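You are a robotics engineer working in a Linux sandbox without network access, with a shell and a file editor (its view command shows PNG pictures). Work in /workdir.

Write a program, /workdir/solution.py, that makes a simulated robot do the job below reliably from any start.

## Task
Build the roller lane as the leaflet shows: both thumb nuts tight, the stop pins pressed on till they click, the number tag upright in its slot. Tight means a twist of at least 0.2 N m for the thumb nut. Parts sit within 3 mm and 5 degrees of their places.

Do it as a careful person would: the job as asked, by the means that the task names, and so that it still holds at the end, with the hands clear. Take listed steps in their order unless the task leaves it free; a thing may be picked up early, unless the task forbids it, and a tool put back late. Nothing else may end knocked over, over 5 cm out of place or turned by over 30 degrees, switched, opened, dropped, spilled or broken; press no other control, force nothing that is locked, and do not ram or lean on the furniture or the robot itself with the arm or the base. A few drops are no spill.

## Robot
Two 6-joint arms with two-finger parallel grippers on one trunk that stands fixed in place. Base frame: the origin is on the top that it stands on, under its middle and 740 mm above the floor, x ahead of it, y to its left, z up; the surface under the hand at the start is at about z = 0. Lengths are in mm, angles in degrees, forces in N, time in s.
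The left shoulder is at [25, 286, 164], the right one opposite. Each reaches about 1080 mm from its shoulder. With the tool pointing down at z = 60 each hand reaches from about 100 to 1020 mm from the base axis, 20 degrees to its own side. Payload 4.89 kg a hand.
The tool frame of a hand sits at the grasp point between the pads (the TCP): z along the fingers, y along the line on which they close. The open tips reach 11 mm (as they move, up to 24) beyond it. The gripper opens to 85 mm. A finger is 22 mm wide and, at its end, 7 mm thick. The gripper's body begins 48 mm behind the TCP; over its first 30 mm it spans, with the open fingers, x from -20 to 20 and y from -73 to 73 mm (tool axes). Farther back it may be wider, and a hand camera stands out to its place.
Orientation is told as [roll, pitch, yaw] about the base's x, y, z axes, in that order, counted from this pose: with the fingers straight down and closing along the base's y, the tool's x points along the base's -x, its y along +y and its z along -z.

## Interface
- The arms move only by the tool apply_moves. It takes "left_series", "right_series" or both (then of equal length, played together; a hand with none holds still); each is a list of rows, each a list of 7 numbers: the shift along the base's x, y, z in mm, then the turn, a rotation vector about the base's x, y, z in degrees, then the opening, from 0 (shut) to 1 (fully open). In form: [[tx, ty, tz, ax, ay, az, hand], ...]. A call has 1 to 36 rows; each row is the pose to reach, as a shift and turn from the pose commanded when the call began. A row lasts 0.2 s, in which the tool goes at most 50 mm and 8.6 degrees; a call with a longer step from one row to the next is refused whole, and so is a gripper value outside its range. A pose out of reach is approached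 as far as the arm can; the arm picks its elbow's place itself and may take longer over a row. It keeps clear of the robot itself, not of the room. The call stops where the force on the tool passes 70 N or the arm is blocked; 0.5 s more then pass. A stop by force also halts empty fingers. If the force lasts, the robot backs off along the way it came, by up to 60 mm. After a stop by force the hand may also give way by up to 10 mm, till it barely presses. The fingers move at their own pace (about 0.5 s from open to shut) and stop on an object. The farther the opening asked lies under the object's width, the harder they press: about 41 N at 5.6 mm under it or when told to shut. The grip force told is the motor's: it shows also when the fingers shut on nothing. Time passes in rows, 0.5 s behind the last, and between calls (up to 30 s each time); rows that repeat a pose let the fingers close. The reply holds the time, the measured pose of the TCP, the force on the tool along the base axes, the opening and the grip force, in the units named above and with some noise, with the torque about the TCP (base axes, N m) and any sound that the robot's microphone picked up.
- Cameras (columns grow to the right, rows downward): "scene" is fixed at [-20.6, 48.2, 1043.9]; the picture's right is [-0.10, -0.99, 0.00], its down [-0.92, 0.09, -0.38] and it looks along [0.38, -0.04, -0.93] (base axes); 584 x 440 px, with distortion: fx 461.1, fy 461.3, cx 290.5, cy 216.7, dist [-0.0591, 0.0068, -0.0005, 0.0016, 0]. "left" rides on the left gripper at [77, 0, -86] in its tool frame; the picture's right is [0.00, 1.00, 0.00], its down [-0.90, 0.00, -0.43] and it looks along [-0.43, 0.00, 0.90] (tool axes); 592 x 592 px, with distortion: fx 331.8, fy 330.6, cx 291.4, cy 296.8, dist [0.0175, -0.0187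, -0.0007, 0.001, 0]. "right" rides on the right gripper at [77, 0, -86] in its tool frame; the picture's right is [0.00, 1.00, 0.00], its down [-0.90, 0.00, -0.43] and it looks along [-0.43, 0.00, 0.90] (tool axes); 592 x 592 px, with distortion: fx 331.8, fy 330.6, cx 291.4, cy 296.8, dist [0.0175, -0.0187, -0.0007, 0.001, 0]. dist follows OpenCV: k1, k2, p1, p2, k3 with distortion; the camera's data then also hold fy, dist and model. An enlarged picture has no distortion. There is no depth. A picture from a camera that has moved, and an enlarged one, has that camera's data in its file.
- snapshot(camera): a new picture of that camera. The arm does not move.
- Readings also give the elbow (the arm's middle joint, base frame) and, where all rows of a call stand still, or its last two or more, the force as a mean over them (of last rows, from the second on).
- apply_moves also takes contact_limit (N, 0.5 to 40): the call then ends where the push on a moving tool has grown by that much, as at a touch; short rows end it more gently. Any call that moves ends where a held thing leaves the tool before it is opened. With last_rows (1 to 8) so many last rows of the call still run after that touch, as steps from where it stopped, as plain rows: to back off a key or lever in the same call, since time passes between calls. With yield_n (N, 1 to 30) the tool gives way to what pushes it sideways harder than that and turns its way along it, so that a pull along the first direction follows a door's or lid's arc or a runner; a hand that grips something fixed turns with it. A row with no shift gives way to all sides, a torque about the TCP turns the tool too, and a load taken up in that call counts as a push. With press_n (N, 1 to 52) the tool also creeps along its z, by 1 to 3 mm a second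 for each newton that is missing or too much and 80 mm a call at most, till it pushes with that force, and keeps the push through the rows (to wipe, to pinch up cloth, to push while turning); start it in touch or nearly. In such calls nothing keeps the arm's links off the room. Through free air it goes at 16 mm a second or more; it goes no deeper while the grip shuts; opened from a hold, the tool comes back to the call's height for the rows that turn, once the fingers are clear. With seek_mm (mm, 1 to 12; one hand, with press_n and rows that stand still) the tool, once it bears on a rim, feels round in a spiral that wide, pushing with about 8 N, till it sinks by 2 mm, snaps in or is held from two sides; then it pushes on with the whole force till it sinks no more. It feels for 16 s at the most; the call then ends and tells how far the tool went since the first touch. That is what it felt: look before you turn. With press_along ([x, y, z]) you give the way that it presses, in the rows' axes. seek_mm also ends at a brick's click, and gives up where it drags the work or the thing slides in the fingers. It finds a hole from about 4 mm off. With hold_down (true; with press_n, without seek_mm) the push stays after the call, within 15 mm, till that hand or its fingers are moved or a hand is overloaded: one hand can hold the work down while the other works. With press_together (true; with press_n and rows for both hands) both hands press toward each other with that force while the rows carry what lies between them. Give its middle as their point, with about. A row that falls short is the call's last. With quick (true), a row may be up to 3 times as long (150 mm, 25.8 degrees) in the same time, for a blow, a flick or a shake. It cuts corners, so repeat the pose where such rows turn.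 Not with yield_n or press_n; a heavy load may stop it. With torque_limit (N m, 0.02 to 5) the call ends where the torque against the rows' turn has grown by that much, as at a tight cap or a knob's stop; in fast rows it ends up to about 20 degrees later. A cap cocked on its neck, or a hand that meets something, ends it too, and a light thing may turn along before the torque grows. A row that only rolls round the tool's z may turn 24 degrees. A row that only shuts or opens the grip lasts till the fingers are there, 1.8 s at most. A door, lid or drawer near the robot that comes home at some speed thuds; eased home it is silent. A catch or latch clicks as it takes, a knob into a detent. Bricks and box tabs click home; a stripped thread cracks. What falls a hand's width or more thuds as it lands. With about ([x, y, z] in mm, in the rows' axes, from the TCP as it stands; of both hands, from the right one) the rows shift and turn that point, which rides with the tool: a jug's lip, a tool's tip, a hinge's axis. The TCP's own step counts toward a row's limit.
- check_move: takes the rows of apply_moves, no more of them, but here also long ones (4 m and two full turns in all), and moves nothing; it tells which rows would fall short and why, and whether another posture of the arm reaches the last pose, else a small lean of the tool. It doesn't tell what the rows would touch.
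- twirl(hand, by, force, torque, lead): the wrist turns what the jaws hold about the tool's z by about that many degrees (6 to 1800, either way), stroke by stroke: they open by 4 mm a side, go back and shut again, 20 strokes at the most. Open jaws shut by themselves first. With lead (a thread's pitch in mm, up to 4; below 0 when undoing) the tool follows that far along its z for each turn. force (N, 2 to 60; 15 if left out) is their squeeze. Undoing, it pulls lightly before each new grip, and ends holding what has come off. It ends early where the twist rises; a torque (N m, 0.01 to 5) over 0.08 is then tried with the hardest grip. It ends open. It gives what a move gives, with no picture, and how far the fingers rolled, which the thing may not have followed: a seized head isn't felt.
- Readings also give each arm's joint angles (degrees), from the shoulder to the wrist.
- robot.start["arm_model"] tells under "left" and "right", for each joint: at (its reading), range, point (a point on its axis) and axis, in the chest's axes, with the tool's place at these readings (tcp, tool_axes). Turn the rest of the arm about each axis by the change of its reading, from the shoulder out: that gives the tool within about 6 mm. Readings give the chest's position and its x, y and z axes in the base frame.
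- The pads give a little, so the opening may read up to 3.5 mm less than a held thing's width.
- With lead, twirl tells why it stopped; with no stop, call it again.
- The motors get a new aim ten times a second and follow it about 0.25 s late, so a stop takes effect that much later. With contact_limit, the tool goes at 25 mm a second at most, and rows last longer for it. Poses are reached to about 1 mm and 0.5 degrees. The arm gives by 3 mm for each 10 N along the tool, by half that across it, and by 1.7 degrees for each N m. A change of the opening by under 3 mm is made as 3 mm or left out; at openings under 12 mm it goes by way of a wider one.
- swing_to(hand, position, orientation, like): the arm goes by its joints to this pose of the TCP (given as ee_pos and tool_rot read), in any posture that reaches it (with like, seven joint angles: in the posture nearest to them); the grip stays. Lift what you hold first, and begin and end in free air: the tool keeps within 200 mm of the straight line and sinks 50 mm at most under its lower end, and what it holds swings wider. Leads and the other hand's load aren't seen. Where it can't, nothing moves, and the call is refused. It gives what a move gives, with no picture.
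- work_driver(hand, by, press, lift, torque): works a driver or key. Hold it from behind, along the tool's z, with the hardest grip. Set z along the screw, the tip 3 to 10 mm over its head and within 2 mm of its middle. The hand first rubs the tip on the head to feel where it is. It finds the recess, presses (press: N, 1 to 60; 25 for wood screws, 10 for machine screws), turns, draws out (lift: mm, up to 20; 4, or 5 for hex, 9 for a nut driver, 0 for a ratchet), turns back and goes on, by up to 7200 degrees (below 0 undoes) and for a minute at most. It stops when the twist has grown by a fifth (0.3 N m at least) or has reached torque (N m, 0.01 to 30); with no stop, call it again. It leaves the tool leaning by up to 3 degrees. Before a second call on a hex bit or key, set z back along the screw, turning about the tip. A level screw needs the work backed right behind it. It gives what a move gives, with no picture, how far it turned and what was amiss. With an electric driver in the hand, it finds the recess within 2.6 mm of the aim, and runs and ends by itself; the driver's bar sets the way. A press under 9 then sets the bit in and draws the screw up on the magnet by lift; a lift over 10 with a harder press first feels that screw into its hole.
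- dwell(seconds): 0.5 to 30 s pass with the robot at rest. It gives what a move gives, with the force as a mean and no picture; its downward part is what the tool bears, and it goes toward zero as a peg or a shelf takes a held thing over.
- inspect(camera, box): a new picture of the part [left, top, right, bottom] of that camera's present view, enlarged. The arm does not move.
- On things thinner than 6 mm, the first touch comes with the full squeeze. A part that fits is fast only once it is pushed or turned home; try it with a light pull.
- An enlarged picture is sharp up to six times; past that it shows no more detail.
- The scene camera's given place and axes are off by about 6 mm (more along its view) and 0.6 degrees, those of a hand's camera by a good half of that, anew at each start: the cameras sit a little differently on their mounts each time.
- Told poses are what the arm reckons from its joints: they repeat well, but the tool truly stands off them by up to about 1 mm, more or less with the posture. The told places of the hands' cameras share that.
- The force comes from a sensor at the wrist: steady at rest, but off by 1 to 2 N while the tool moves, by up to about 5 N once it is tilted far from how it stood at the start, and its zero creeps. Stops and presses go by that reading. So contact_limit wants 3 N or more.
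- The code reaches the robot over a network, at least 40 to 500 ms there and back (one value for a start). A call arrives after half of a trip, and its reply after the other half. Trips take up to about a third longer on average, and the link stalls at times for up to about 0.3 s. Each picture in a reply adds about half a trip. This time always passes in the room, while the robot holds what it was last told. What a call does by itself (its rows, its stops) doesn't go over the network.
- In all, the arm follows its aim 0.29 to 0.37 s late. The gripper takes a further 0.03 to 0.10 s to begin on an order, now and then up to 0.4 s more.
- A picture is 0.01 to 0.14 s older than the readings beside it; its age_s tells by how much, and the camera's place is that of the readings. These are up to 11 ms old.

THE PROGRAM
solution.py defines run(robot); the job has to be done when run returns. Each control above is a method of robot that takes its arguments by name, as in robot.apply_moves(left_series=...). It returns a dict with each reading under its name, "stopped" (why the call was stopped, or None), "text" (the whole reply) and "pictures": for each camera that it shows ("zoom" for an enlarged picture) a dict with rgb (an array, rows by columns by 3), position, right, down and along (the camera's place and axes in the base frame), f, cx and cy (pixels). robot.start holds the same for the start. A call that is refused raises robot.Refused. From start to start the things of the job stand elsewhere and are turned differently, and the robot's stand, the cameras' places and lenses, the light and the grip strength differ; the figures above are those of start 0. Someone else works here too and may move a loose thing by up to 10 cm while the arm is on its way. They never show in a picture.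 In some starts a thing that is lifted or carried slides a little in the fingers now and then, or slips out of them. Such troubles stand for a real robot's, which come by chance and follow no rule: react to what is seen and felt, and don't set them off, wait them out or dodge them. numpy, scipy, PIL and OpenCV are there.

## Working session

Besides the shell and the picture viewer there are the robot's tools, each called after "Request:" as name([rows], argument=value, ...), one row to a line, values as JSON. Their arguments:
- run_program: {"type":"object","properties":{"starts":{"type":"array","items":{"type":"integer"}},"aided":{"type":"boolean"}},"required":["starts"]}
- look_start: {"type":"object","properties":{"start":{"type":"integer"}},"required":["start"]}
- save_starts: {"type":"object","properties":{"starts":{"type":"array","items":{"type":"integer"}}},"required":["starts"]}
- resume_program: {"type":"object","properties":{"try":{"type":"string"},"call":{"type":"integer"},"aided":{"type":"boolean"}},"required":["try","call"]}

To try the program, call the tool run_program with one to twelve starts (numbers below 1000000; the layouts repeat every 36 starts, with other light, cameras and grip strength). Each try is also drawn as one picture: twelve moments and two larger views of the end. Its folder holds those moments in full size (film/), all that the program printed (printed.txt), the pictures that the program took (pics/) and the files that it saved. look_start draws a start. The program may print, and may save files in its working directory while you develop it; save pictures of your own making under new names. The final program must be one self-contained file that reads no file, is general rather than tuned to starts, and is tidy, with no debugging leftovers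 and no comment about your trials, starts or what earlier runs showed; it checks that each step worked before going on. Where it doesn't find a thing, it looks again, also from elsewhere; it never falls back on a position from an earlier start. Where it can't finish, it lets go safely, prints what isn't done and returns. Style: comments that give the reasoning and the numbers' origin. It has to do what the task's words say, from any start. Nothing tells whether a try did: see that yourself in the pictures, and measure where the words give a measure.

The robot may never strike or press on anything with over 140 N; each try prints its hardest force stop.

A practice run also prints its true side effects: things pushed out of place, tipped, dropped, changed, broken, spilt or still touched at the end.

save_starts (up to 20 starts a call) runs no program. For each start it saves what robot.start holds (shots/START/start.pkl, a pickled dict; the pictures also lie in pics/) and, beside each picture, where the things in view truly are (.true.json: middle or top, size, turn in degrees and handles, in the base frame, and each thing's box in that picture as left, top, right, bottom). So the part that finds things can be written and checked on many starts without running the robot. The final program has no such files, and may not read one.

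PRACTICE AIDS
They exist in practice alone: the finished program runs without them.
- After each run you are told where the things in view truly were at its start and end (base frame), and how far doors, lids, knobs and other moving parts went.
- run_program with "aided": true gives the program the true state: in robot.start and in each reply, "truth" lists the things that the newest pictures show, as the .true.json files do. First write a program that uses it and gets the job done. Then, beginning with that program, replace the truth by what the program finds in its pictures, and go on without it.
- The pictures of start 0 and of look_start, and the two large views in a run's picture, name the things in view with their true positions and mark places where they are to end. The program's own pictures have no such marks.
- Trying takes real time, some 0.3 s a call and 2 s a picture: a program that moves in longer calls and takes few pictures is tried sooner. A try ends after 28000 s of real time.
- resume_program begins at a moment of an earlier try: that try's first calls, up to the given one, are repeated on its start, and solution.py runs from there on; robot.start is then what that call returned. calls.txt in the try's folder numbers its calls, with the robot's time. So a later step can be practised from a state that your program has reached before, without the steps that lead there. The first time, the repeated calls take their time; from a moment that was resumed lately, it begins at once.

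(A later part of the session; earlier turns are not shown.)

```bash
cd /workdir && sed -n 1,520p src/k_job.py
```

```text
# ----------------------------------------------------------------------------------------------
# The job.
# ----------------------------------------------------------------------------------------------

ATTEMPTS = 12  # moves for one part; drawing a roller away from a wall takes three of them
TOUCH = 5.0  # N; the force reading is off by up to 2 N while the tool moves
SEATED = 3.0  # mm; a part that rests on a rim instead stands 6 mm or more proud
ON_STUD = 9.0  # mm; a nut takes the thread 6 mm over its seat, and the stud's tip is 12 mm over it
SLID = 9.0  # mm by which a small part may have slid between the pads unseen; it is held by 12 to 14
THREAD = 1.0  # mm a turn (M6)
SNUG = 0.1  # N m; well over the twist of a nut that runs freely
TIGHT = 0.3  # N m; 0.2 is asked for, and the twist is read to within 0.03
DOWNWARD = [0, 0, -1]


class Job(Finder):
    def __init__(self, robot):
        super().__init__(robot)
        self.planner = Planner(self.room)
        self.faults = []  # of parts that are in their places

    def choose(self, kind, place):
        """A plan for the step, with its arm ready. Changing arms costs some time, a first use more."""
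        things = [t for t in self.things if t.kind is kind]
        mapped_anew = False
        while True:
            arms = {arm: 0 if arm is self.arm else 1.5 if arm.calibrated else 3 for arm in self.arms}
            plan = self.planner.plan(things, self.frame.at @ place, arms)
            unsure = [t for t in things if not t.examined and not t.carrier]
            if plan:
                self.switch_to(plan.arm)
                if plan.arm.calibrated:
                    return plan
                self.calibrate()
            elif unsure:  # the overviews' places are off by some mm
                self.find(unsure[0])
            elif mapped_anew:
                raise Hopeless(f"no grip reaches both the {kind.name} and its place")
            else:  # what was hidden, or has been moved since, may count as being in the way
                self.room.map_out([view for places in OVERVIEWS for view in self.overviews(places)])
                self.planner.barred.clear()
                mapped_anew = True

    def reach(self, T, height):
        """Bring the hand over this tool pose; one that it can't get over isn't planned again."""
        try:
            if gap(self.arm.at, raised(T, height))[0] > 30 or not self.arm.go(raised(T, height)):
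                self.travel(self.arm, raised(T, height))
        except Trouble:
            if not self.arm.thing or self.holding():
                self.planner.barred.append((self.arm, T))
            raise

    def lower(self, T, first_touch, beyond):
        """Down till the hand touches something or is so far beyond this tool pose; returns how far
        above the pose it has stopped. It goes slowly from 10 mm before it can first touch, since
        the joints, which stick a little, take that long to fall in line."""
        arm = self.arm
        if arm.go(raised(T, first_touch + 10)):
            arm.go(raised(T, -beyond), step=2, contact_limit=TOUCH)
        return arm.at[2, 3] - T[2, 3]

    def holding(self):
        width = self.arm.grip.width
        return max(width - 3.8, width / 3) < self.arm.opening < width + 2.8  # the pads give by up to 3.5 mm

    def approach(self, plan):
        """Bring the hand over the thing and measure it; returns the tool pose to come down to."""
        arm, thing, lift = plan.arm, plan.thing, lift_for(plan.thing.kind, plan.start)
        arm.asked = plan.grip.opening
        self.reach(plan.start @ plan.grip.tool, lift)
        thing.at = plan.start
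        self.locate(self.look(arm), thing)
        if np.hypot(*gap(plan.start, thing.at)) > 18:
            raise Trouble("it has been moved")
        spare, T, arm.asked = self.planner.leeway(thing, plan.grip)
        if spare < -2:
            raise Trouble("there is too little room beside it")
        self.reach(T, lift)
        return T

    def drag(self, plan):
        """Draw the thing aside under the shut fingertips."""
        arm, thing = plan.arm, plan.thing
        T, way = self.approach(plan), pose(plan.end[:3, 3] - plan.start[:3, 3])
        if abs(self.lower(T, 1, 3)) < 2.9:
            arm.follow([arm.aim] * 3 + straight(arm.aim, way @ arm.aim, 2), press_n=TOUCH, press_along=DOWNWARD)
        else:
            self.planner.barred.append((arm, T))
        arm.go(raised(arm.aim, lift_for(thing.kind, thing.at)), step=10)
        arm.aim = arm.at  # the press has shifted the pose from which rows count
        thing.lost = True

    def pick(self, plan):
        arm, thing, grip, kind = plan.arm, plan.thing, plan.grip, plan.thing.kind
        T, lift = self.approach(plan), lift_for(kind, plan.start)
        if self.lower(T, kind.shape.extent(thing.at[2, :3]), 0) > 2:
            self.planner.barred.append((arm, T))
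            thing.lost = True
            arm.go(raised(arm.aim, lift))
            raise Trouble("the fingers didn't get down beside it")
        arm.set_opening(0)
        arm.thing, arm.grip, arm.held = thing, grip, inv(arm.at) @ thing.at
        arm.held[1, 3] -= apply(arm.held, thing.shape.middle)[1]  # the fingers centre it
        thing.carrier, thing.examined = None, False
        if not self.holding():
            opening, thing.lost = arm.opening, True
            thing.not_at += [thing.at] * (opening < 1)
            self.let_go(lift)
            raise Trouble(f"the fingers shut to {opening:.0f} mm")
        self.draw_out(thing)
        arm.go(raised(arm.aim, lift), step=20)

    def draw_out(self, thing):
        """Take a thing out from under an arm's base. There is room to lift its near end by 7 mm; a
        roller's far end has to rise by 8 degrees more to pass over the tray's wall."""
        axis = apply(thing.at, thing.shape.middle + np.outer(np.linspace(-1, 1, 41), EY * thing.shape.high))
        for arm in self.arms:
            near = axis[norm((axis - arm.base)[:, :2]).argmin()]
            out = (near - arm.base) * (1, 1, 0)
            short = BASE_RADIUS + 4 + thing.shape.high[0] * norm(np.cross(unit(out), thing.at[:3, 1])) - norm(out)
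            if short > 0:
                lifted = shift(*2 * unit(out) + 7 * EZ) @ self.arm.aim
                lean = np.cross(unit(out), EZ) * (8 if thing.shape is ROLLER.shape else 0)
                tilted = pose(near) @ turn(*lean) @ pose(-near) @ lifted
                for T in (lifted, tilted, shift(*short * unit(out)) @ tilted):
                    self.arm.go(T, step=4)

    def let_go(self, lift):
        arm = self.arm
        arm.thing.at = arm.at @ arm.held
        arm.set_opening(arm.grip.opening)
        arm.thing = None
        arm.go(raised(arm.aim, lift), step=20)

    def hover(self, end):
        """Carry the held thing over this pose, and measure how it sits in the fingers now."""
        arm = self.arm
        self.reach(end @ inv(arm.held), lift_for(arm.thing.kind, end) + 15)
        if not self.holding():
            raise Trouble("it slipped out of the fingers")
        view = self.look(arm)
        if arm.grip.width > 6:  # a tag that is seen edge on shows too little to be measured
            self.in_hand(view, arm.thing)
        if gap(arm.held, inv(arm.grip.tool))[1] > 12:
            raise Trouble("it has swivelled in the fingers")
        return view

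    def set_down(self, end):
        """Lay the held thing on the table. If it hangs askew, by 30 degrees say, the table levels it."""
        arm, thing = self.arm, self.arm.thing
        droop = thing.shape.high[1] / 2
        T, lift = end @ arm.grip.tool, lift_for(thing.kind, end) + droop
        self.reach(T, lift)
        self.lower(T, droop + 10, 5)
        self.let_go(lift)
        thing.at = end

    def feel_height(self, view, place):
        """Seen from above, a nut or pin that has slid up or down between the pads looks like one that
        has slid sideways. So it is first set on the tip of its stud or post, 5 mm beside its hole
        along the closing line, on which it can't have slid. The picture tells the rest."""
        arm, thing = self.arm, self.arm.thing
        over, sight = arm.aim, thing.middle - view.eye
        in_tool = inv(arm.at)
        T = raised(self.frame.at @ place, thing.kind.entry) @ inv(arm.held) @ shift(y=5)
        slid = self.lower(T, SLID, SLID)
        if 1.5 < abs(slid) < SLID - 0.5:  # the touch is good to 1 mm
            arm.held = in_tool @ pose(sight * slid / -sight[2]) @ thing.at
        arm.go(over, step=20)

    def insert(self, place):
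        """Lower the held part into its place in the frame, as far as it goes without force."""
        arm, kind = self.arm, self.arm.thing.kind
        seated = {NUT: ON_STUD, PIN: PIN.entry / 2, TAG: SLID}.get(kind, SEATED)
        unseen = SLID if kind is TAG else 0
        height = lift_for(kind, place) + 15
        # One picture gives both the part and its place, so the camera's errors mostly cancel. What
        # is left of them lies along the part's length, so further tries go a little to either side.
        for aside in (0, 0, 1, -1):
            view = self.hover(self.frame.at @ place)
            self.locate_frame(view)
            if kind.round:
                self.feel_height(view, place)
            T = self.frame.at @ place @ shift(y=aside) @ inv(arm.held)
            self.reach(T, height)
            proud = self.lower(T, kind.entry + unseen, 4)
            if seated < proud < kind.entry + unseen + 2:  # on a rim, or on the tip of a stud or post
                arm.send([arm.aim] * 3, press_n=8, seek_mm=3, press_along=DOWNWARD)
                proud = arm.at[2, 3] - T[2, 3]
            beside = norm((arm.at - T)[:2, 3])  # more than the 3 mm of the search if it has slid off a tip
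            if proud < seated and beside < 5 and self.holding():
                return
            arm.go(raised(arm.aim, height - proud), step=20)
        self.planner.barred.append((arm, T))
        raise Trouble(f"it stops {proud:.0f} mm above its place and {beside:.0f} mm beside it")

    def press_on(self):
        """Push the held pin down till it clicks; push fits take 24 N at the most."""
        arm = self.arm
        for force in (28, 40):
            arm.send([arm.aim] * 15, press_n=force, press_along=DOWNWARD)
            if "snap" in arm.heard or "click" in arm.heard:
                break
        else:  # without a click, only a light pull tells whether it is fast
            for _ in range(2):  # the first ends as soon as the push is off
                arm.go(raised(arm.aim, PIN.entry + 5), step=1, contact_limit=TOUCH)
            if not arm.stopped:
                arm.go(raised(arm.aim, 25))
                raise Trouble("it doesn't click")
        arm.thing.loose = False

    def screw_on(self, stroke):
        """Run the held nut down, stroke by stroke, and tighten it."""
        arm, nut = self.arm, self.arm.at @ self.arm.held
        if max(gap(arm.at, nut @ arm.grip.tool)) > 2:  # it has slid, but stays on the stud for a new grip
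            arm.set_opening(arm.grip.opening)
            arm.go(nut @ arm.grip.tool)
            arm.held = inv(arm.grip.tool)
        first, axis = arm.aim, pose(nut[:3, 3])
        turned, twist, at_seat, slips = 0.0, 0.0, False, 0

        def rolled(angle):
            return raised(axis @ turn(z=-angle) @ inv(axis) @ first, -THREAD * (turned + angle) / 360)

        # 6 turns take it to its seat. A weak grip slips there, but gains a little with each stroke.
        while turned < 11 * 360 and slips < 4:
            begin, zero = arm.at, arm.torque[2]
            if at_seat:
                # The twist rises over some 30 degrees. A stop by torque would twist the nut back,
                # so it is read at rest, between small steps.
                arm.set_opening(0)
                for angle in np.arange(3, min(stroke, 60), 3):
                    arm.send([rolled(angle)] * 3)
                    twist = max(twist, arm.torque[2] - zero)
                    if twist > TIGHT:
                        break
                if twist > TIGHT:
                    break
                at_seat = twist > SNUG
                slips += at_seat
            else:
                arm.send([arm.aim] + [rolled(angle) for angle in np.arange(7.5, stroke + 1, 7.5)], 0, torque_limit=SNUG)
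                at_seat = "torque" in arm.stopped
            if not self.holding():
                raise Trouble("it has come off the stud")
            turned += max(wrap(yaw_of(begin) - yaw_of(arm.at)), 10) * (twist < SNUG)
            arm.follow([arm.aim] + straight(arm.aim, rolled(0)), arm.grip.opening)
        arm.thing.loose = twist < SNUG
        if not arm.thing.loose and (twist < 0.2 or turned < 4 * 360):
            self.faults.append(f"a {NUT.name} got to {twist:.2f} N m after {turned / 360:.1f} of its 6 turns")

    def put(self, place, stroke):
        """Fit the held part, let it go, and look whether it has stayed."""
        arm, thing, kind = self.arm, self.arm.thing, self.arm.thing.kind
        arm.heard = ""
        self.insert(place)
        if kind is NUT:
            self.screw_on(stroke)
        elif kind is PIN:
            self.press_on()
        self.let_go(lift_for(kind, place) + 15)
        thing.at, thing.carrier = self.frame.at @ place, self.frame
        view = self.look(arm)
        self.locate_frame(view)
        if kind.round:  # the twist or the click is surer than a picture, and a fast part must never be pulled at
            thing.lost = thing.loose
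        elif kind is TAG:  # a picture from above doesn't show how deep it sits, so it is looked at from all sides
            thing.lost = True
        else:
            thing.lost = not self.recognise(view, thing, thing.at, 5, 3) or not self.in_place(thing, place)

    def in_place(self, thing, place):
        """Whether a thing sits at this place in the frame, with a margin to the 3 mm and 5 degrees."""
        off = inv(self.frame.at @ place) @ thing.at
        tilt = angle_between(off[:3, 1], EY) if thing.shape is ROLLER.shape else angle_between(off[:3, 2], EZ)
        spin = 0 if thing.kind.round else abs(wrap(yaw_of(off), 180))
        return norm(off[:3, 3]) < 2.5 and abs(wrap(tilt, 180)) < 4 and spin < 4 and not thing.loose

    def regroup(self):
        """After a mishap: find what isn't where it was, and empty the hand."""
        arm = self.arm
        if arm.thing and not self.holding():
            arm.thing.at, arm.thing.lost, arm.thing = arm.at @ arm.held, True, None
        for thing in self.things:
            if thing.lost:
                self.find(thing)
        if arm.thing:
            self.switch_to(arm)
            spots = self.planner.spots(arm, arm.thing, arm.grip, arm.thing.kind.rest_of(arm.at @ arm.held))
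            if not spots:
                raise Trouble("there is no room to lay it down")
            self.set_down(spots[0][1])

    def step(self, kind, place):
        for _ in range(ATTEMPTS):
            try:
                self.regroup()
                for thing in self.things:
                    if thing.kind is kind and self.in_place(thing, place):
                        # From now on it is part of the frame, whose own edges the parts mostly hide.
                        self.frame.shape = self.frame.shape.joined(thing.shape, place)
                        self.things.remove(thing)
                        return
                plan = self.choose(kind, place)
                if plan.final:
                    end = inv(self.frame.at) @ plan.end
                    self.pick(plan)
                    self.put(end, plan.stroke)
                elif plan.grip.width:
                    self.pick(plan)
                    self.set_down(plan.end)
                else:
                    self.drag(plan)
            except Hopeless:
                raise
            except Trouble as trouble:
                print(f"{kind.name}: {trouble}")
        raise Trouble(f"the {kind.name} wouldn't go into its place")

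    def withdraw(self):
        """Lay down what a hand still holds, and draw both arms back."""
        for thing in self.things:
            thing.lost = False
        for action in (self.regroup, *(lambda arm=arm: self.park(arm) for arm in self.arms)):
            try:
                action()
            except (Trouble, self.robot.Refused) as trouble:
                print(f"While withdrawing: {trouble}")


def run(robot):
    job, done = Job(robot), 0
    try:
        job.survey()
        for kind, place in STEPS:
            job.step(kind, place)
            done += 1
    except (Trouble, robot.Refused) as trouble:
        print(f"Stopped: {trouble}")
    job.withdraw()
    undone = job.faults + [f"{kind.name} not fitted" for kind, _ in STEPS[done:]]
    print("Not done: " + "; ".join(undone) if undone else "The lane is built.")
```

```bash
cd /workdir && cat src/i_find.py src/h_eyes.py
```

```text
# ----------------------------------------------------------------------------------------------
# Finding a thing again that has fallen or been moved, however it lies now.
# ----------------------------------------------------------------------------------------------

NEARBY = 130  # mm; someone may move a thing by 100
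STEP = 3.0  # mm between the places that are tried
SLOPES = np.linspace(-0.3, 0.3, 21)  # along a thing that has one end up on something
# A pose's merit is the share of the edges that fit, and up to 0.3 more if the colour ends at the
# outline or the pose is one of the thing's seats. Other things' edges and colours can give 0.65.
SURE, LIKELY = 0.68, 0.5
LEGIBLE = 0.55  # the tag's number correlates by 0.8 with its strokes, other patterns by 0.3


def relief(things, points):
    """The height of the table, or of what stands on it, at these points of the table."""
    top, levels = np.zeros(len(points)), np.arange(1, 80, 2)
    for thing in things:
        near = norm(points[:, :2] - thing.middle[:2]) < norm(thing.shape.high - thing.shape.low) / 2
        columns = apply(inv(thing.at), (points[near, None] + levels[:, None] * EZ).reshape(-1, 3))
        inside = thing.shape.distance(columns).reshape(-1, len(levels)) < 0
        top[near] = np.maximum(top[near], ((levels + 1) * inside).max(1))
    return top


def landings(views, kind, rest, middles, ground, count):
    """Let the thing come down on the ground at all these places, turned every way. Returns the poses
    at which its colour and its edges show best."""
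    shape = kind.shape
    centred = pose(-rest[:3, :3] @ shape.middle, rest[:3, :3])
    half = np.array([shape.extent(axis) for axis in rest[:3, :3]]) / 2
    # Its underside, as the lowest point inside it over each of three rows of stations.
    columns = half * np.stack(np.meshgrid((-0.6, 0, 0.6), np.linspace(-0.95, 0.95, int(half[1] / 4) + 3),
                                          np.linspace(-1, 1, 21), indexing="ij"), -1)
    inside = shape.distance(apply(inv(centred), columns.reshape(-1, 3))).reshape(columns.shape[:3]) < 0.1
    stations, underside = columns[:, :, 0] * (1, 1, 0), np.where(inside, columns[..., 2], np.inf).min(-1)
    core = half * [(x, y, 0.3) for x in (-0.5, 0.5) for y in (-0.6, -0.2, 0.2, 0.6)]
    upright = kind.round and abs(rest[2, 2]) > 0.9
    found = []
    for yaw in [0] if upright else np.arange(0, 360 if kind.round else 180, np.degrees(1.3 * STEP / half.max())):
        Q = rot((0, 0, yaw))
        needed = (ground(middles[:, None, None] + stations @ Q.T) - underside).max(1)
        heights = np.array([(needed - slope * stations[0, :, 1]).max(1) + 3 * abs(slope) for slope in SLOPES])
        slopes = SLOPES[heights.argmin(0)]
        places = middles + heights.min(0)[:, None] * EZ

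        def laid(points):
            return places[:, None] + points @ Q.T + (slopes[:, None] * points[:, 1])[..., None] * EZ

        inner, seen = sum(view.lookup((kind.colour,), laid(core)).sum(2) for view in views)
        colour = inner / np.maximum(seen, 1.5 * len(core))
        keep = np.flatnonzero(colour > 0.35)
        if len(keep) == 0:
            continue
        places, slopes, edges = places[keep], slopes[keep], np.zeros(len(keep))
        for view in views:
            T = pose(np.median(places, 0), Q) @ centred
            points, _, normals = view.own_edges(shape, T)
            every = len(points) // 60 + 1
            pixels = view.project(laid(apply(centred, points[::every])))
            strength = view.edge_strength(pixels, normals[None, ::every], 2)
            edges += (strength / (strength + 2 * EDGE)).mean(1)
        score = edges * np.minimum(colour[keep], 0.8)
        found += [(score[k], pose(places[k], Q @ rot((np.degrees(np.arctan(slopes[k])), 0, 0))) @ centred)
                  for k in np.argsort(-score)[:20]]
    best = []
    for _, T in sorted(found, key=lambda landing: -landing[0]):
        if len(best) < count and not any(same_place(kind, T, other, 7) for other in best):
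            best.append(T)
    return best


def same_place(kind, A, B, within):
    """Whether both ends of a thing lie that near at two poses, whichever end is which."""
    ends = kind.shape.middle + np.outer(SIDES, (EZ if kind.round else EY) * (kind.shape.high - kind.shape.middle))
    a, b = apply(A, ends), apply(B, ends)
    return norm(a - b).max() < within or (not kind.round and norm(a - b[::-1]).max() < within)


def legibility(views, T):
    """How well the best view shows the number on a tag at this pose, as a correlation."""
    ink = np.zeros((18, 31), np.float32)
    cv2.polylines(ink, [np.int32(np.array(stroke) * (1, -1) + (15, 34)) for stroke in NUMBER], False, 1, 2)
    z, y = np.mgrid[36:14:-1, -17:18]  # 2 mm more all round
    best = 0
    for view in views:
        facing = unit(apply(inv(T), view.eye) - TAG.shape.middle)[0]
        face = apply(T, np.stack([2 + 0 * y, y, z], -1) * (np.sign(facing), np.sign(facing), 1))
        if abs(facing) > 0.15 and view.shows(face.reshape(-1, 3)).mean() > 0.8:
            # The slot shades the face from below, so each row counts from its own mean.
            seen, drawn = (image - image.mean(1, keepdims=True) for image in
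                           (-view.lookup(("light",), face)[0], cv2.GaussianBlur(ink, (0, 0), 1)))
            best = max(best, cv2.matchTemplate(seen, drawn, cv2.TM_CCOEFF_NORMED).max())
    return best


class Finder(Eyes):
    def find(self, thing):
        """Look for a lost thing where it was last, and then all over the table."""
        bulky = thing.kind in (LANE, ROLLER_TRAY)
        best = (0, None) if bulky else self.examine(thing, thing.middle)
        for places, enough in zip(OVERVIEWS, (SURE, LIKELY)):
            if best[0] > enough:
                break
            views = self.overviews(places)
            if bulky:
                best = find_trough(views, thing, thing.middle, 2 * NEARBY, self.others(thing))
                continue
            for place in self.sightings(views, thing):
                if best[0] < SURE:
                    merit, T = self.examine(thing, place)
                    if merit > best[0] + 0.05:
                        best = merit, T
        if best[0] < LIKELY:
            raise Hopeless(f"the {thing.kind.name} isn't to be seen")
        self.take_note(thing, best[1])

    def others(self, thing):
        return [t for t in self.things if thing not in (t, t.carrier) and not t.lost]

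    def sightings(self, views, thing):
        """Places worth a close look: patches of its colour, new ones first, and the frame and the tray."""
        kind, found = thing.kind, []
        for rest in kind.rests:
            size = np.round([kind.shape.extent(axis) for axis in rest[:3, :3]])
            for score, x, y, _ in itertools.islice(spot(views, kind.colour, size[:2], 0.7 * size[2], thing.middle, 900,
                                                        self.others(thing)), 8):
                place = np.array([x, y, 0])
                if self.room.table[cells(place)]:
                    found.append((score * (0.5 if self.room.heights[cells(place)] else 1), place))
        places = []
        for _, place in sorted(found, key=lambda patch: -patch[0]):
            if len(places) < 3 and all(norm(place - other) > NEARBY / 2 for other in places):
                places.append(place)
        troughs = {LANE: (-110, 60), ROLLER_TRAY: (0,)}  # the frame is too long for one look
        return places + [apply(t.at, (x, 0, 0)) for t in self.things for x in troughs.get(t.kind, ())]

    def examine(self, thing, place):
        """Look at this place from three sides, with an arm that can: (merit, pose)."""
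        target = place * (1, 1, 0) + 20 * EZ
        self.switch_to(max(self.arms, key=lambda arm: (len(self.around(arm, target, 260, 3)), arm is self.arm)))
        if not self.arm.calibrated:
            self.calibrate()
        views = [view.among_things(but=thing) for view in self.look_around(target, 260, 3)]
        return self.best_pose(views, thing, place) if len(views) > 1 else (0, None)

    def best_pose(self, views, thing, place):
        """(merit, pose) for the way the thing most likely lies near this place."""
        kind, shape, others = thing.kind, thing.shape, self.others(thing)
        steps = np.arange(-NEARBY - shape.high[1], NEARBY + shape.high[1], STEP)
        grid = place * (1, 1, 0) + np.stack(np.meshgrid(steps, steps, [0], indexing="ij"), -1)[:, :, 0]
        heights = relief(others, grid.reshape(-1, 3)).reshape(grid.shape[:2])

        def ground(points):
            index = np.clip(((points - grid[0, 0]) / STEP + 0.5).astype(int), 0, len(steps) - 1)
            return heights[index[..., 0], index[..., 1]]

        middles = grid[norm(grid - place * (1, 1, 0)) < NEARBY]
        rests = kind.rests[:1] if kind is RAIL else kind.rests
        guesses = [T for rest in rests for T in landings(views, kind, rest, middles, ground, 4 + 4 // len(rests))]
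        # The relief has no slots and holes, so these are tried by themselves, with the thing home or not.
        seats = [t.at @ seat for t in others for seat in seats_in(t.kind, kind)]
        seats = [T for T in seats if norm(T[:2, 3] - place[:2]) < NEARBY]
        guesses += [raised(T, height) for T in seats for height in np.arange(0, kind.entry, 14)]

        def plausible(T):
            sunk = np.any([t.shape.distance(apply(inv(t.at) @ T, shape.core)) < -0.5 for t in others], 0)
            return (sunk.mean() < 0.2 and coloured(views, kind, T)
                    and not any(same_place(kind, T, felt, 3) for felt in thing.not_at))

        def merit(T, quality):
            if kind is TAG:
                return quality + 1.5 * (legibility(views, T) - LEGIBLE)
            seated = any(same_place(kind, T, seat, 3) for seat in seats)
            points = apply(T, shape.points)
            if kind.round and not ground(points).any():  # the wrong way up it fits too, but sunk or afloat
                quality -= 0.05 * max(abs(points[:, 2].min()) - 1.5, 0)
            return quality + 0.3 * max(contrast(views, kind.colour, shape, T), 0.5 * seated)

        fits = [self.refine(views, thing, T) for T in guesses if plausible(T)]
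        fits = [self.right_way_up(views, thing, *found) for found in fits]
        fits += [fit(views, shape, T, (1.5, 1.5, 1, 1, 1, 1), about=level_at(thing, T)) for T in seats if plausible(T)]
        return max([(0, None)] + [(merit(T, quality), T) for T, quality in fits if plausible(T)],
                   key=lambda found: found[0])

    def refine(self, views, thing, T):
        """Fit the thing's edges with all its motions free."""
        shape = thing.shape
        pitch = min(np.degrees(2 / max(shape.high - shape.middle)), 8)  # moves its ends by 2 mm
        roll = 0 if shape is ROLLER.shape else 8
        for spans in ((0, 0, 8, 3 * pitch, 2 * roll, 0), (3, 3, 2, pitch, roll, pitch)):
            T, _ = search(views, shape, T, spans, (1.5, 1.5, 2, pitch, 8, pitch / 2), level_at(thing, T))
        return fit(views, shape, T, (2, 2, 2, pitch, roll, pitch), (2, 1.5, 1, 0.7), level_at(thing, T))

    def right_way_up(self, views, thing, T, quality):
        """A rail's outline is the same on its flank, and a tag's nearly so whichever edge is up.
        The holes and the number tell."""
        middle = pose(thing.shape.middle)
        if thing.kind is RAIL:
            holes = apply(T, [[(0, y, 14) for y in (-92, 0, 92)]])
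            blue, seen = sum(view.lookup((RAIL.colour,), holes).sum((1, 2)) for view in views)
            if blue > 0.6 * max(seen, 1):
                return T @ middle @ turn(*ON_FLANK) @ inv(middle), quality
        if thing.kind is TAG and legibility(views, T) < LEGIBLE:
            turned = [T @ middle @ turn(x=angle) @ inv(middle) for angle in (90, 180, 270)]
            return self.refine(views, thing, max(turned, key=lambda P: legibility(views, P)))
        return T, quality

    def take_note(self, thing, T):
        """Keep the pose that was found, less a tilt or a height over the table that is within its errors."""
        kind, shape = thing.kind, thing.shape
        if shape is ROLLER.shape:  # how it is rolled means nothing
            across = unit(np.cross(T[:3, 1], EZ))
            T = pose(T[:3, 3], np.c_[across, T[:3, 1], np.cross(across, T[:3, 1])])
        if kind.holds:  # its contents keep their ends
            T = min(T, T @ turn(z=180), key=lambda P: gap(P, thing.at)[1])
        if kind.round and abs(T[2, 2]) < 0.9:  # its own x lies level
            T = T @ turn(z=np.degrees(np.arctan2(-T[2, 0], T[2, 1])))
        rest = kind.rest_of(T)
        tilt, middle = np.cross(T[:3, :3] @ rest[2, :3], EZ), apply(T, shape.middle)
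        over_table = middle[2] - apply(rest, shape.middle)[2]
        if over_table < 3 or norm(tilt) * max(shape.high - shape.middle) < 1.5:
            T = pose(middle, rot(np.degrees(tilt))) @ pose(-middle) @ T
        self.shift_with_contents(thing, raised(T, -over_table) if over_table < 3 else T)
        thing.lost, thing.examined, thing.carrier = False, True, None


# ----------------------------------------------------------------------------------------------
# Finding and measuring things with the hands' cameras.
# ----------------------------------------------------------------------------------------------

# Overviews from 500 mm up, as the camera's x and y and the tool's yaw and pitch. Each shows the
# half of the table below it that the gripper doesn't hide; the second set fills in from other sides.
OVERVIEWS = [{"left": [(330, -100, -90, 25), (330, 200, -90, 25), (410, 330, 0, 22), (380, 250, 90, 25)],
              "right": [(340, -400, -90, 25), (340, -330, 90, 25), (330, 30, 90, 25)]},
             {"left": [(450, 100, 0, 22), (300, 100, 180, 22), (330, 380, -90, 25)],
              "right": [(340, -560, -90, 25), (410, -330, 0, 22), (450, -100, 0, 22), (300, -330, 180, 22)]}]

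MID_TABLE = np.array([300.0, -200.0])  # the middle of the part of the table that the arms reach
EDGES_FIT = 0.35  # of a part that is there, half or more of the edges fit; of an empty place, a quarter


def patches(views, kind, near, radius, taken, count):
    """(score, pose) for the places on the table whose colour and size best fit this kind of thing."""
    found = spot(views, kind.colour, kind.size, kind.level, near, radius, taken)
    return [(score, flat(x, y, 0, yaw)) for score, x, y, yaw in itertools.islice(found, count)]


def find_trough(views, trough, near, radius, taken):
    """(merit, pose) of the frame or the tray in overviews. A leaflet has the same size and many
    edges too, but only in the real thing do they fit sharply. Each view is fitted by itself, since
    the cameras may not be calibrated yet."""
    kind, shape, found = trough.kind, trough.shape, [(0, None)]
    ways = [turn(z=angle) @ pose(-shape.middle * EX) for angle in ((0, 180) if kind is LANE else (0,))]
    for (score, patch), way in itertools.product(patches(views, kind, near, radius, taken, 3), ways):
        T, _ = search(views, shape, patch @ way, (12, 12, 0, 0, 0, 3), (3, 3, 1, 1, 1, 1))
        fits = []
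        for view in views:
            if len(view.visible_edges(shape, T)[0]) > len(shape.points) / 6:
                guess, _ = search([view], shape, T, (8, 8, 12, 0, 0, 1), (2, 2, 4, 1, 1, 1))
                fits.append(fit([view], shape, guess, (3, 3, 5, 0.5, 0.5, 1), (3, 2, 1.5))[1])
        T, _ = fit(views, shape, T, (5, 5, 0, 0, 0, 2), (4, 3, 2))
        found.append(((score + np.mean(sorted(fits)[-2:] or 0)) / 2, T))
    return max(found, key=lambda trough: trough[0])


def level_at(thing, T):
    """Axes at the middle of a thing at pose T: upright, and along its own x or y, whichever lies flatter."""
    return flat(*apply(T, thing.shape.middle), yaw_of(T if abs(T[2, 0]) < 0.7 else T @ turn(z=90)))


class Eyes:
    def __init__(self, robot):
        self.robot = robot
        self.arms = [Arm(robot, "left"), Arm(robot, "right")]
        self.room = Room(self.arms)
        self.things = self.room.things
        self.frame = None
        self.arm = self.arms[1]  # the one at work; the other is parked

    def travel(self, arm, goal):
        """Through free air to a tool pose or a posture."""
        q = goal if goal.ndim == 1 else arm.joints(goal)[0]
        way = None if np.isnan(q).any() else self.room.route(arm, q)
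        if way is None:
            raise Trouble(f"no free way for the {arm.name} arm")
        if not arm.swing(way):
            raise Trouble(f"the {arm.name} arm didn't arrive ({arm.stopped or 'a row fell short'})")

    def park(self, arm):
        if np.abs(arm.q - arm.parked)[:5].max() > 3:
            self.travel(arm, np.r_[arm.parked[:5], arm.q[5]])

    def switch_to(self, arm):
        self.park(next(a for a in self.arms if a is not arm))
        self.arm = arm

    def look(self, arm):
        if arm.thing:
            arm.thing.at = arm.at @ arm.held
        picture = self.robot.snapshot(camera=arm.name)["pictures"][arm.name]
        blockers = [(hand_shape(arm.opening), arm.at)] + [(OVERHANG, pose(a.base)) for a in self.arms]
        blockers += [rod_shape(*rod) for rod in POST + [rod for a in self.arms for rod in a.links(a.q)[1]]]
        return View(picture, arm.mount_error, arm.table, blockers, arm.mat, self.things)

    def overviews(self, places):
        views = []
        for arm in self.arms:
            self.switch_to(arm)
            own = []
            for x, y, yaw, pitch in places[arm.name]:
                axes = tool_axes(yaw, pitch)
                try:
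                    self.travel(arm, pose((x, y, 500) - axes @ arm.camera[:3, 3], axes))
                except Trouble:
                    continue
                own.append(self.look(arm))
            if own and arm.mat is None:
                arm.mat = mat_colour(own)
            for view in own:
                view.mat = arm.mat
            views += own
        return views

    def survey(self):
        for arm in self.arms:
            arm.go(raised(arm.at, max(440 - arm.at[2, 3], 0)), opening=0)
        views = []
        # A part in the open scores 0.5 to 0.9. With all views taken, less will do.
        for places, least in zip(OVERVIEWS, (0.45, 0.2)):
            views += self.overviews(places)
            missing = self.find_kit(views, least)
            if not missing:
                self.room.map_out(views)
                return
        raise Trouble("not found: " + ", ".join(missing))

    def find_kit(self, views, least):
        """Find all things of the kit in overviews; returns the names of those that aren't there."""
        self.things.clear()
        for trough in (Thing(LANE), Thing(ROLLER_TRAY)):
            merit, trough.at = find_trough(views, trough, MID_TABLE, 700, self.things)
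            if merit < least + 0.2:
                return [trough.kind.name]
            self.things.append(trough)
        self.frame, tray = self.things
        missing = []
        for kind, count in ((HOLDER, 1), (READER, 1), (RAIL, 2), (BAR, 1), (NUT, 2), (PIN, 2)):
            best = patches(views, kind, self.frame.middle, 650, self.things, count)
            found = [T for score, T in best if score > least]
            self.things += [Thing(kind, T) for T in found]
            missing += [kind.name] * (count - len(found))
        if not missing:
            self.fill(next(t for t in self.things if t.kind is HOLDER), [(TAG, *seats_in(HOLDER, TAG))])
            slots = seats_in(ROLLER_TRAY, ROLLER)
            darkest = np.argmax([share(views, "black", BRAKE.shape, tray.at @ slot) for slot in slots])
            self.fill(tray, [(BRAKE if k == darkest else ROLLER, slot) for k, slot in enumerate(slots)])
        return missing

    def fill(self, carrier, contents):
        for kind, place in contents:
            self.things.append(Thing(kind, carrier.at @ place))
            self.things[-1].carrier = carrier

    def shift_with_contents(self, carrier, T):
        for thing in self.things:
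            if thing.carrier is carrier:
                thing.at = T @ inv(carrier.at) @ thing.at
        carrier.at = T

    def around(self, arm, target, distance, count):
        """Postures, turned far from each other, that show the target well clear of the fingers."""
        sight = arm.camera[:3, :3] @ unit(np.array([0, -0.3, 1]))  # a third of the way up from the middle
        axes = np.array([tool_axes(yaw, pitch) for pitch in (-10, 10, 30) for yaw in range(0, 360, 15)])
        postures = arm.joints([pose(target - Q @ (arm.camera[:3, 3] + distance * sight), Q) for Q in axes])
        free = np.flatnonzero(~np.isnan(postures).any(1))
        if len(free):
            free = free[(self.room.clearance(arm, postures[free], arm.asked, arm.load) > (12, 30, 30)).all(1)]
        postures, axes = postures[free], axes[free].reshape(-1, 9)
        chosen = [np.argmin(norm(postures - arm.q))] if len(free) else []
        while len(chosen) < min(count, len(free)):
            chosen.append(np.argmax(np.min([norm(axes - axes[k]) for k in chosen], 0)))
        return sorted(postures[chosen], key=lambda q: q[5])

    def look_around(self, target, distance, count):
        """Pictures of the target from different sides, from farther off where the room is tight."""
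        for farther in (0, 60, 120):
            postures = self.around(self.arm, target, distance + farther, count)
            if len(postures) == count:
                break
        views = []
        for q in postures:
            try:
                self.travel(self.arm, q)
            except Trouble:
                continue
            views.append(self.look(self.arm))
        return views

    def calibrate(self):
        """The camera sits some mm off its told place. That shifts the frame differently in pictures
        from different sides, so five of them give both the camera's true place and the frame's."""
        shape, views, matches = self.frame.shape, [], []
        for view in self.look_around(apply(self.frame.at, (-30, 0, 30)), 270, 5):
            view = view.among_things(but=self.frame)
            T, _ = search([view], shape, self.frame.at, (15, 15, 20, 0, 0, 2), (3, 3, 4, 1, 1, 1))
            T, quality = fit([view], shape, T, (4, 4, 6, 0.5, 0.5, 1), (3, 2, 1.2, 0.8))
            if quality > EDGES_FIT:
                views.append(view)
                matches.append(view.match(shape, T, 1.0))
        if len(views) < 3:
            self.frame.lost = True
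            raise Trouble("the frame isn't where it was")

        def misses(values):
            for view in views:
                view.at = view.told @ nudge(values[:6])
            return np.concatenate([v.misses(m, self.frame.at @ nudge(values[6:])) for v, m in zip(views, matches)])

        values = np.zeros(12)
        for reach in (30, 10, 3, 2, 1.5, 1):
            weights = np.concatenate([m[3] for m in matches])
            values = settle(misses, weights, values, (4, 4, 8, 0.5, 0.5, 0.5, 8, 8, 1, 0.15, 0.15, 2), reach / 3)
            misses(values)
            if reach < 10:
                matches = [view.match(shape, self.frame.at @ nudge(values[6:]), reach / 2) for view in views]
        T = self.frame.at @ nudge(values[6:])
        self.arm.calibrate(nudge(values[:6]), T[2, 3])
        self.shift_with_contents(self.frame, flat(*T[:2, 3], 0, yaw_of(T)))

    def measure(self, view, thing, T, span, spin):
        """The pose of a thing that rests near T, by its edges, and the share of them that fit."""
        spin = 0 if thing.kind.round and abs(T[2, 2]) > 0.9 else spin
        views = [view.among_things(but=thing)]
        guesses = [T]
        # The second search is for a long thing whose end was hidden before.
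        for spans in ((span, span, 0, 0, 0, spin), (0, round(thing.shape.high[1] / 2), 0, 0, 0, 0)):
            guesses.append(search(views, thing.shape, guesses[-1], spans, np.ones(6), level_at(thing, guesses[-1]))[0])
        fits = [fit(views, thing.shape, G, (2, 2, 0.5, 0, 0, spin / 2), about=level_at(thing, G)) for G in guesses]
        # Parallel edges can fit about as well some mm aside, so a farther search has to do clearly better.
        return fits[np.argmax([quality - 0.03 * k for k, (_, quality) in enumerate(fits)])]

    def recognise(self, view, thing, T, span, spin):
        """Take the thing to rest near T if both its edges and its colour are there."""
        T, quality = self.measure(view, thing, T, span, spin)
        if quality < EDGES_FIT or not coloured([view.among_things(but=thing)], thing.kind, T):
            return False
        self.shift_with_contents(thing, T)
        return True

    def locate(self, view, thing):
        """Measure a thing where it should be, after what it sits in."""
        if thing.carrier:
            self.locate(view, thing.carrier)
        if self.recognise(view, thing, thing.at, *((5, 2) if thing.carrier or thing.examined else (12, 12))):
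            return
        if not thing.examined:  # several pictures are surer than one
            thing.lost = True
            raise Trouble(f"the {thing.kind.name} isn't where it was")

    def locate_frame(self, view):
        T, quality = self.measure(view, self.frame, flat(*self.frame.at[:2, 3], 0, yaw_of(self.frame.at)), 4, 1)
        if quality < EDGES_FIT:
            self.frame.lost = True
            raise Trouble("the frame isn't where it was")
        self.shift_with_contents(self.frame, T)

    def in_hand(self, view, thing):
        """Measure the held thing. It mostly sits as it lay, give or take some mm along its length;
        only a clearly better fit shows that it has slid down or swivelled between the pads."""
        arm, shape = self.arm, thing.shape
        pads = arm.at @ shift(z=tip_depth(arm.opening) - 7)
        lengthwise = pose(pads[:3, 3], np.c_[unit(np.cross(pads[:3, 1], EZ)), pads[:3, 1], EZ])
        lengthwise[:3, 2] = np.cross(lengthwise[:3, 0], lengthwise[:3, 1])
        best = (arm.at @ arm.held, -1.0)
        for spans, step, spread in (((6, 2, 0, 0, 0, 0), 0.5, (1, 1, 0.3, 0.1, 0.3, 0.3)),
                                    ((8, 0, 8, 0, 14, 0), 1, (1.5, 1, 1.5, 0.1, 2, 0.3)),
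                                    ((shape.high[1] + HALF_FINGER, 0, 0, 0, 0, 0), 1, (1, 1, 1, 0.1, 1, 0.3))):
            T, _ = search([view], shape, best[0], spans, np.full(6, step), lengthwise)
            found = fit([view], shape, T, spread, about=lengthwise)
            if found[1] > best[1] + 0.1:
                best = found
        if best[1] < EDGES_FIT:
            raise Trouble("it doesn't show in the fingers as it should")
        thing.at = best[0]
        arm.held = inv(arm.at) @ thing.at
```

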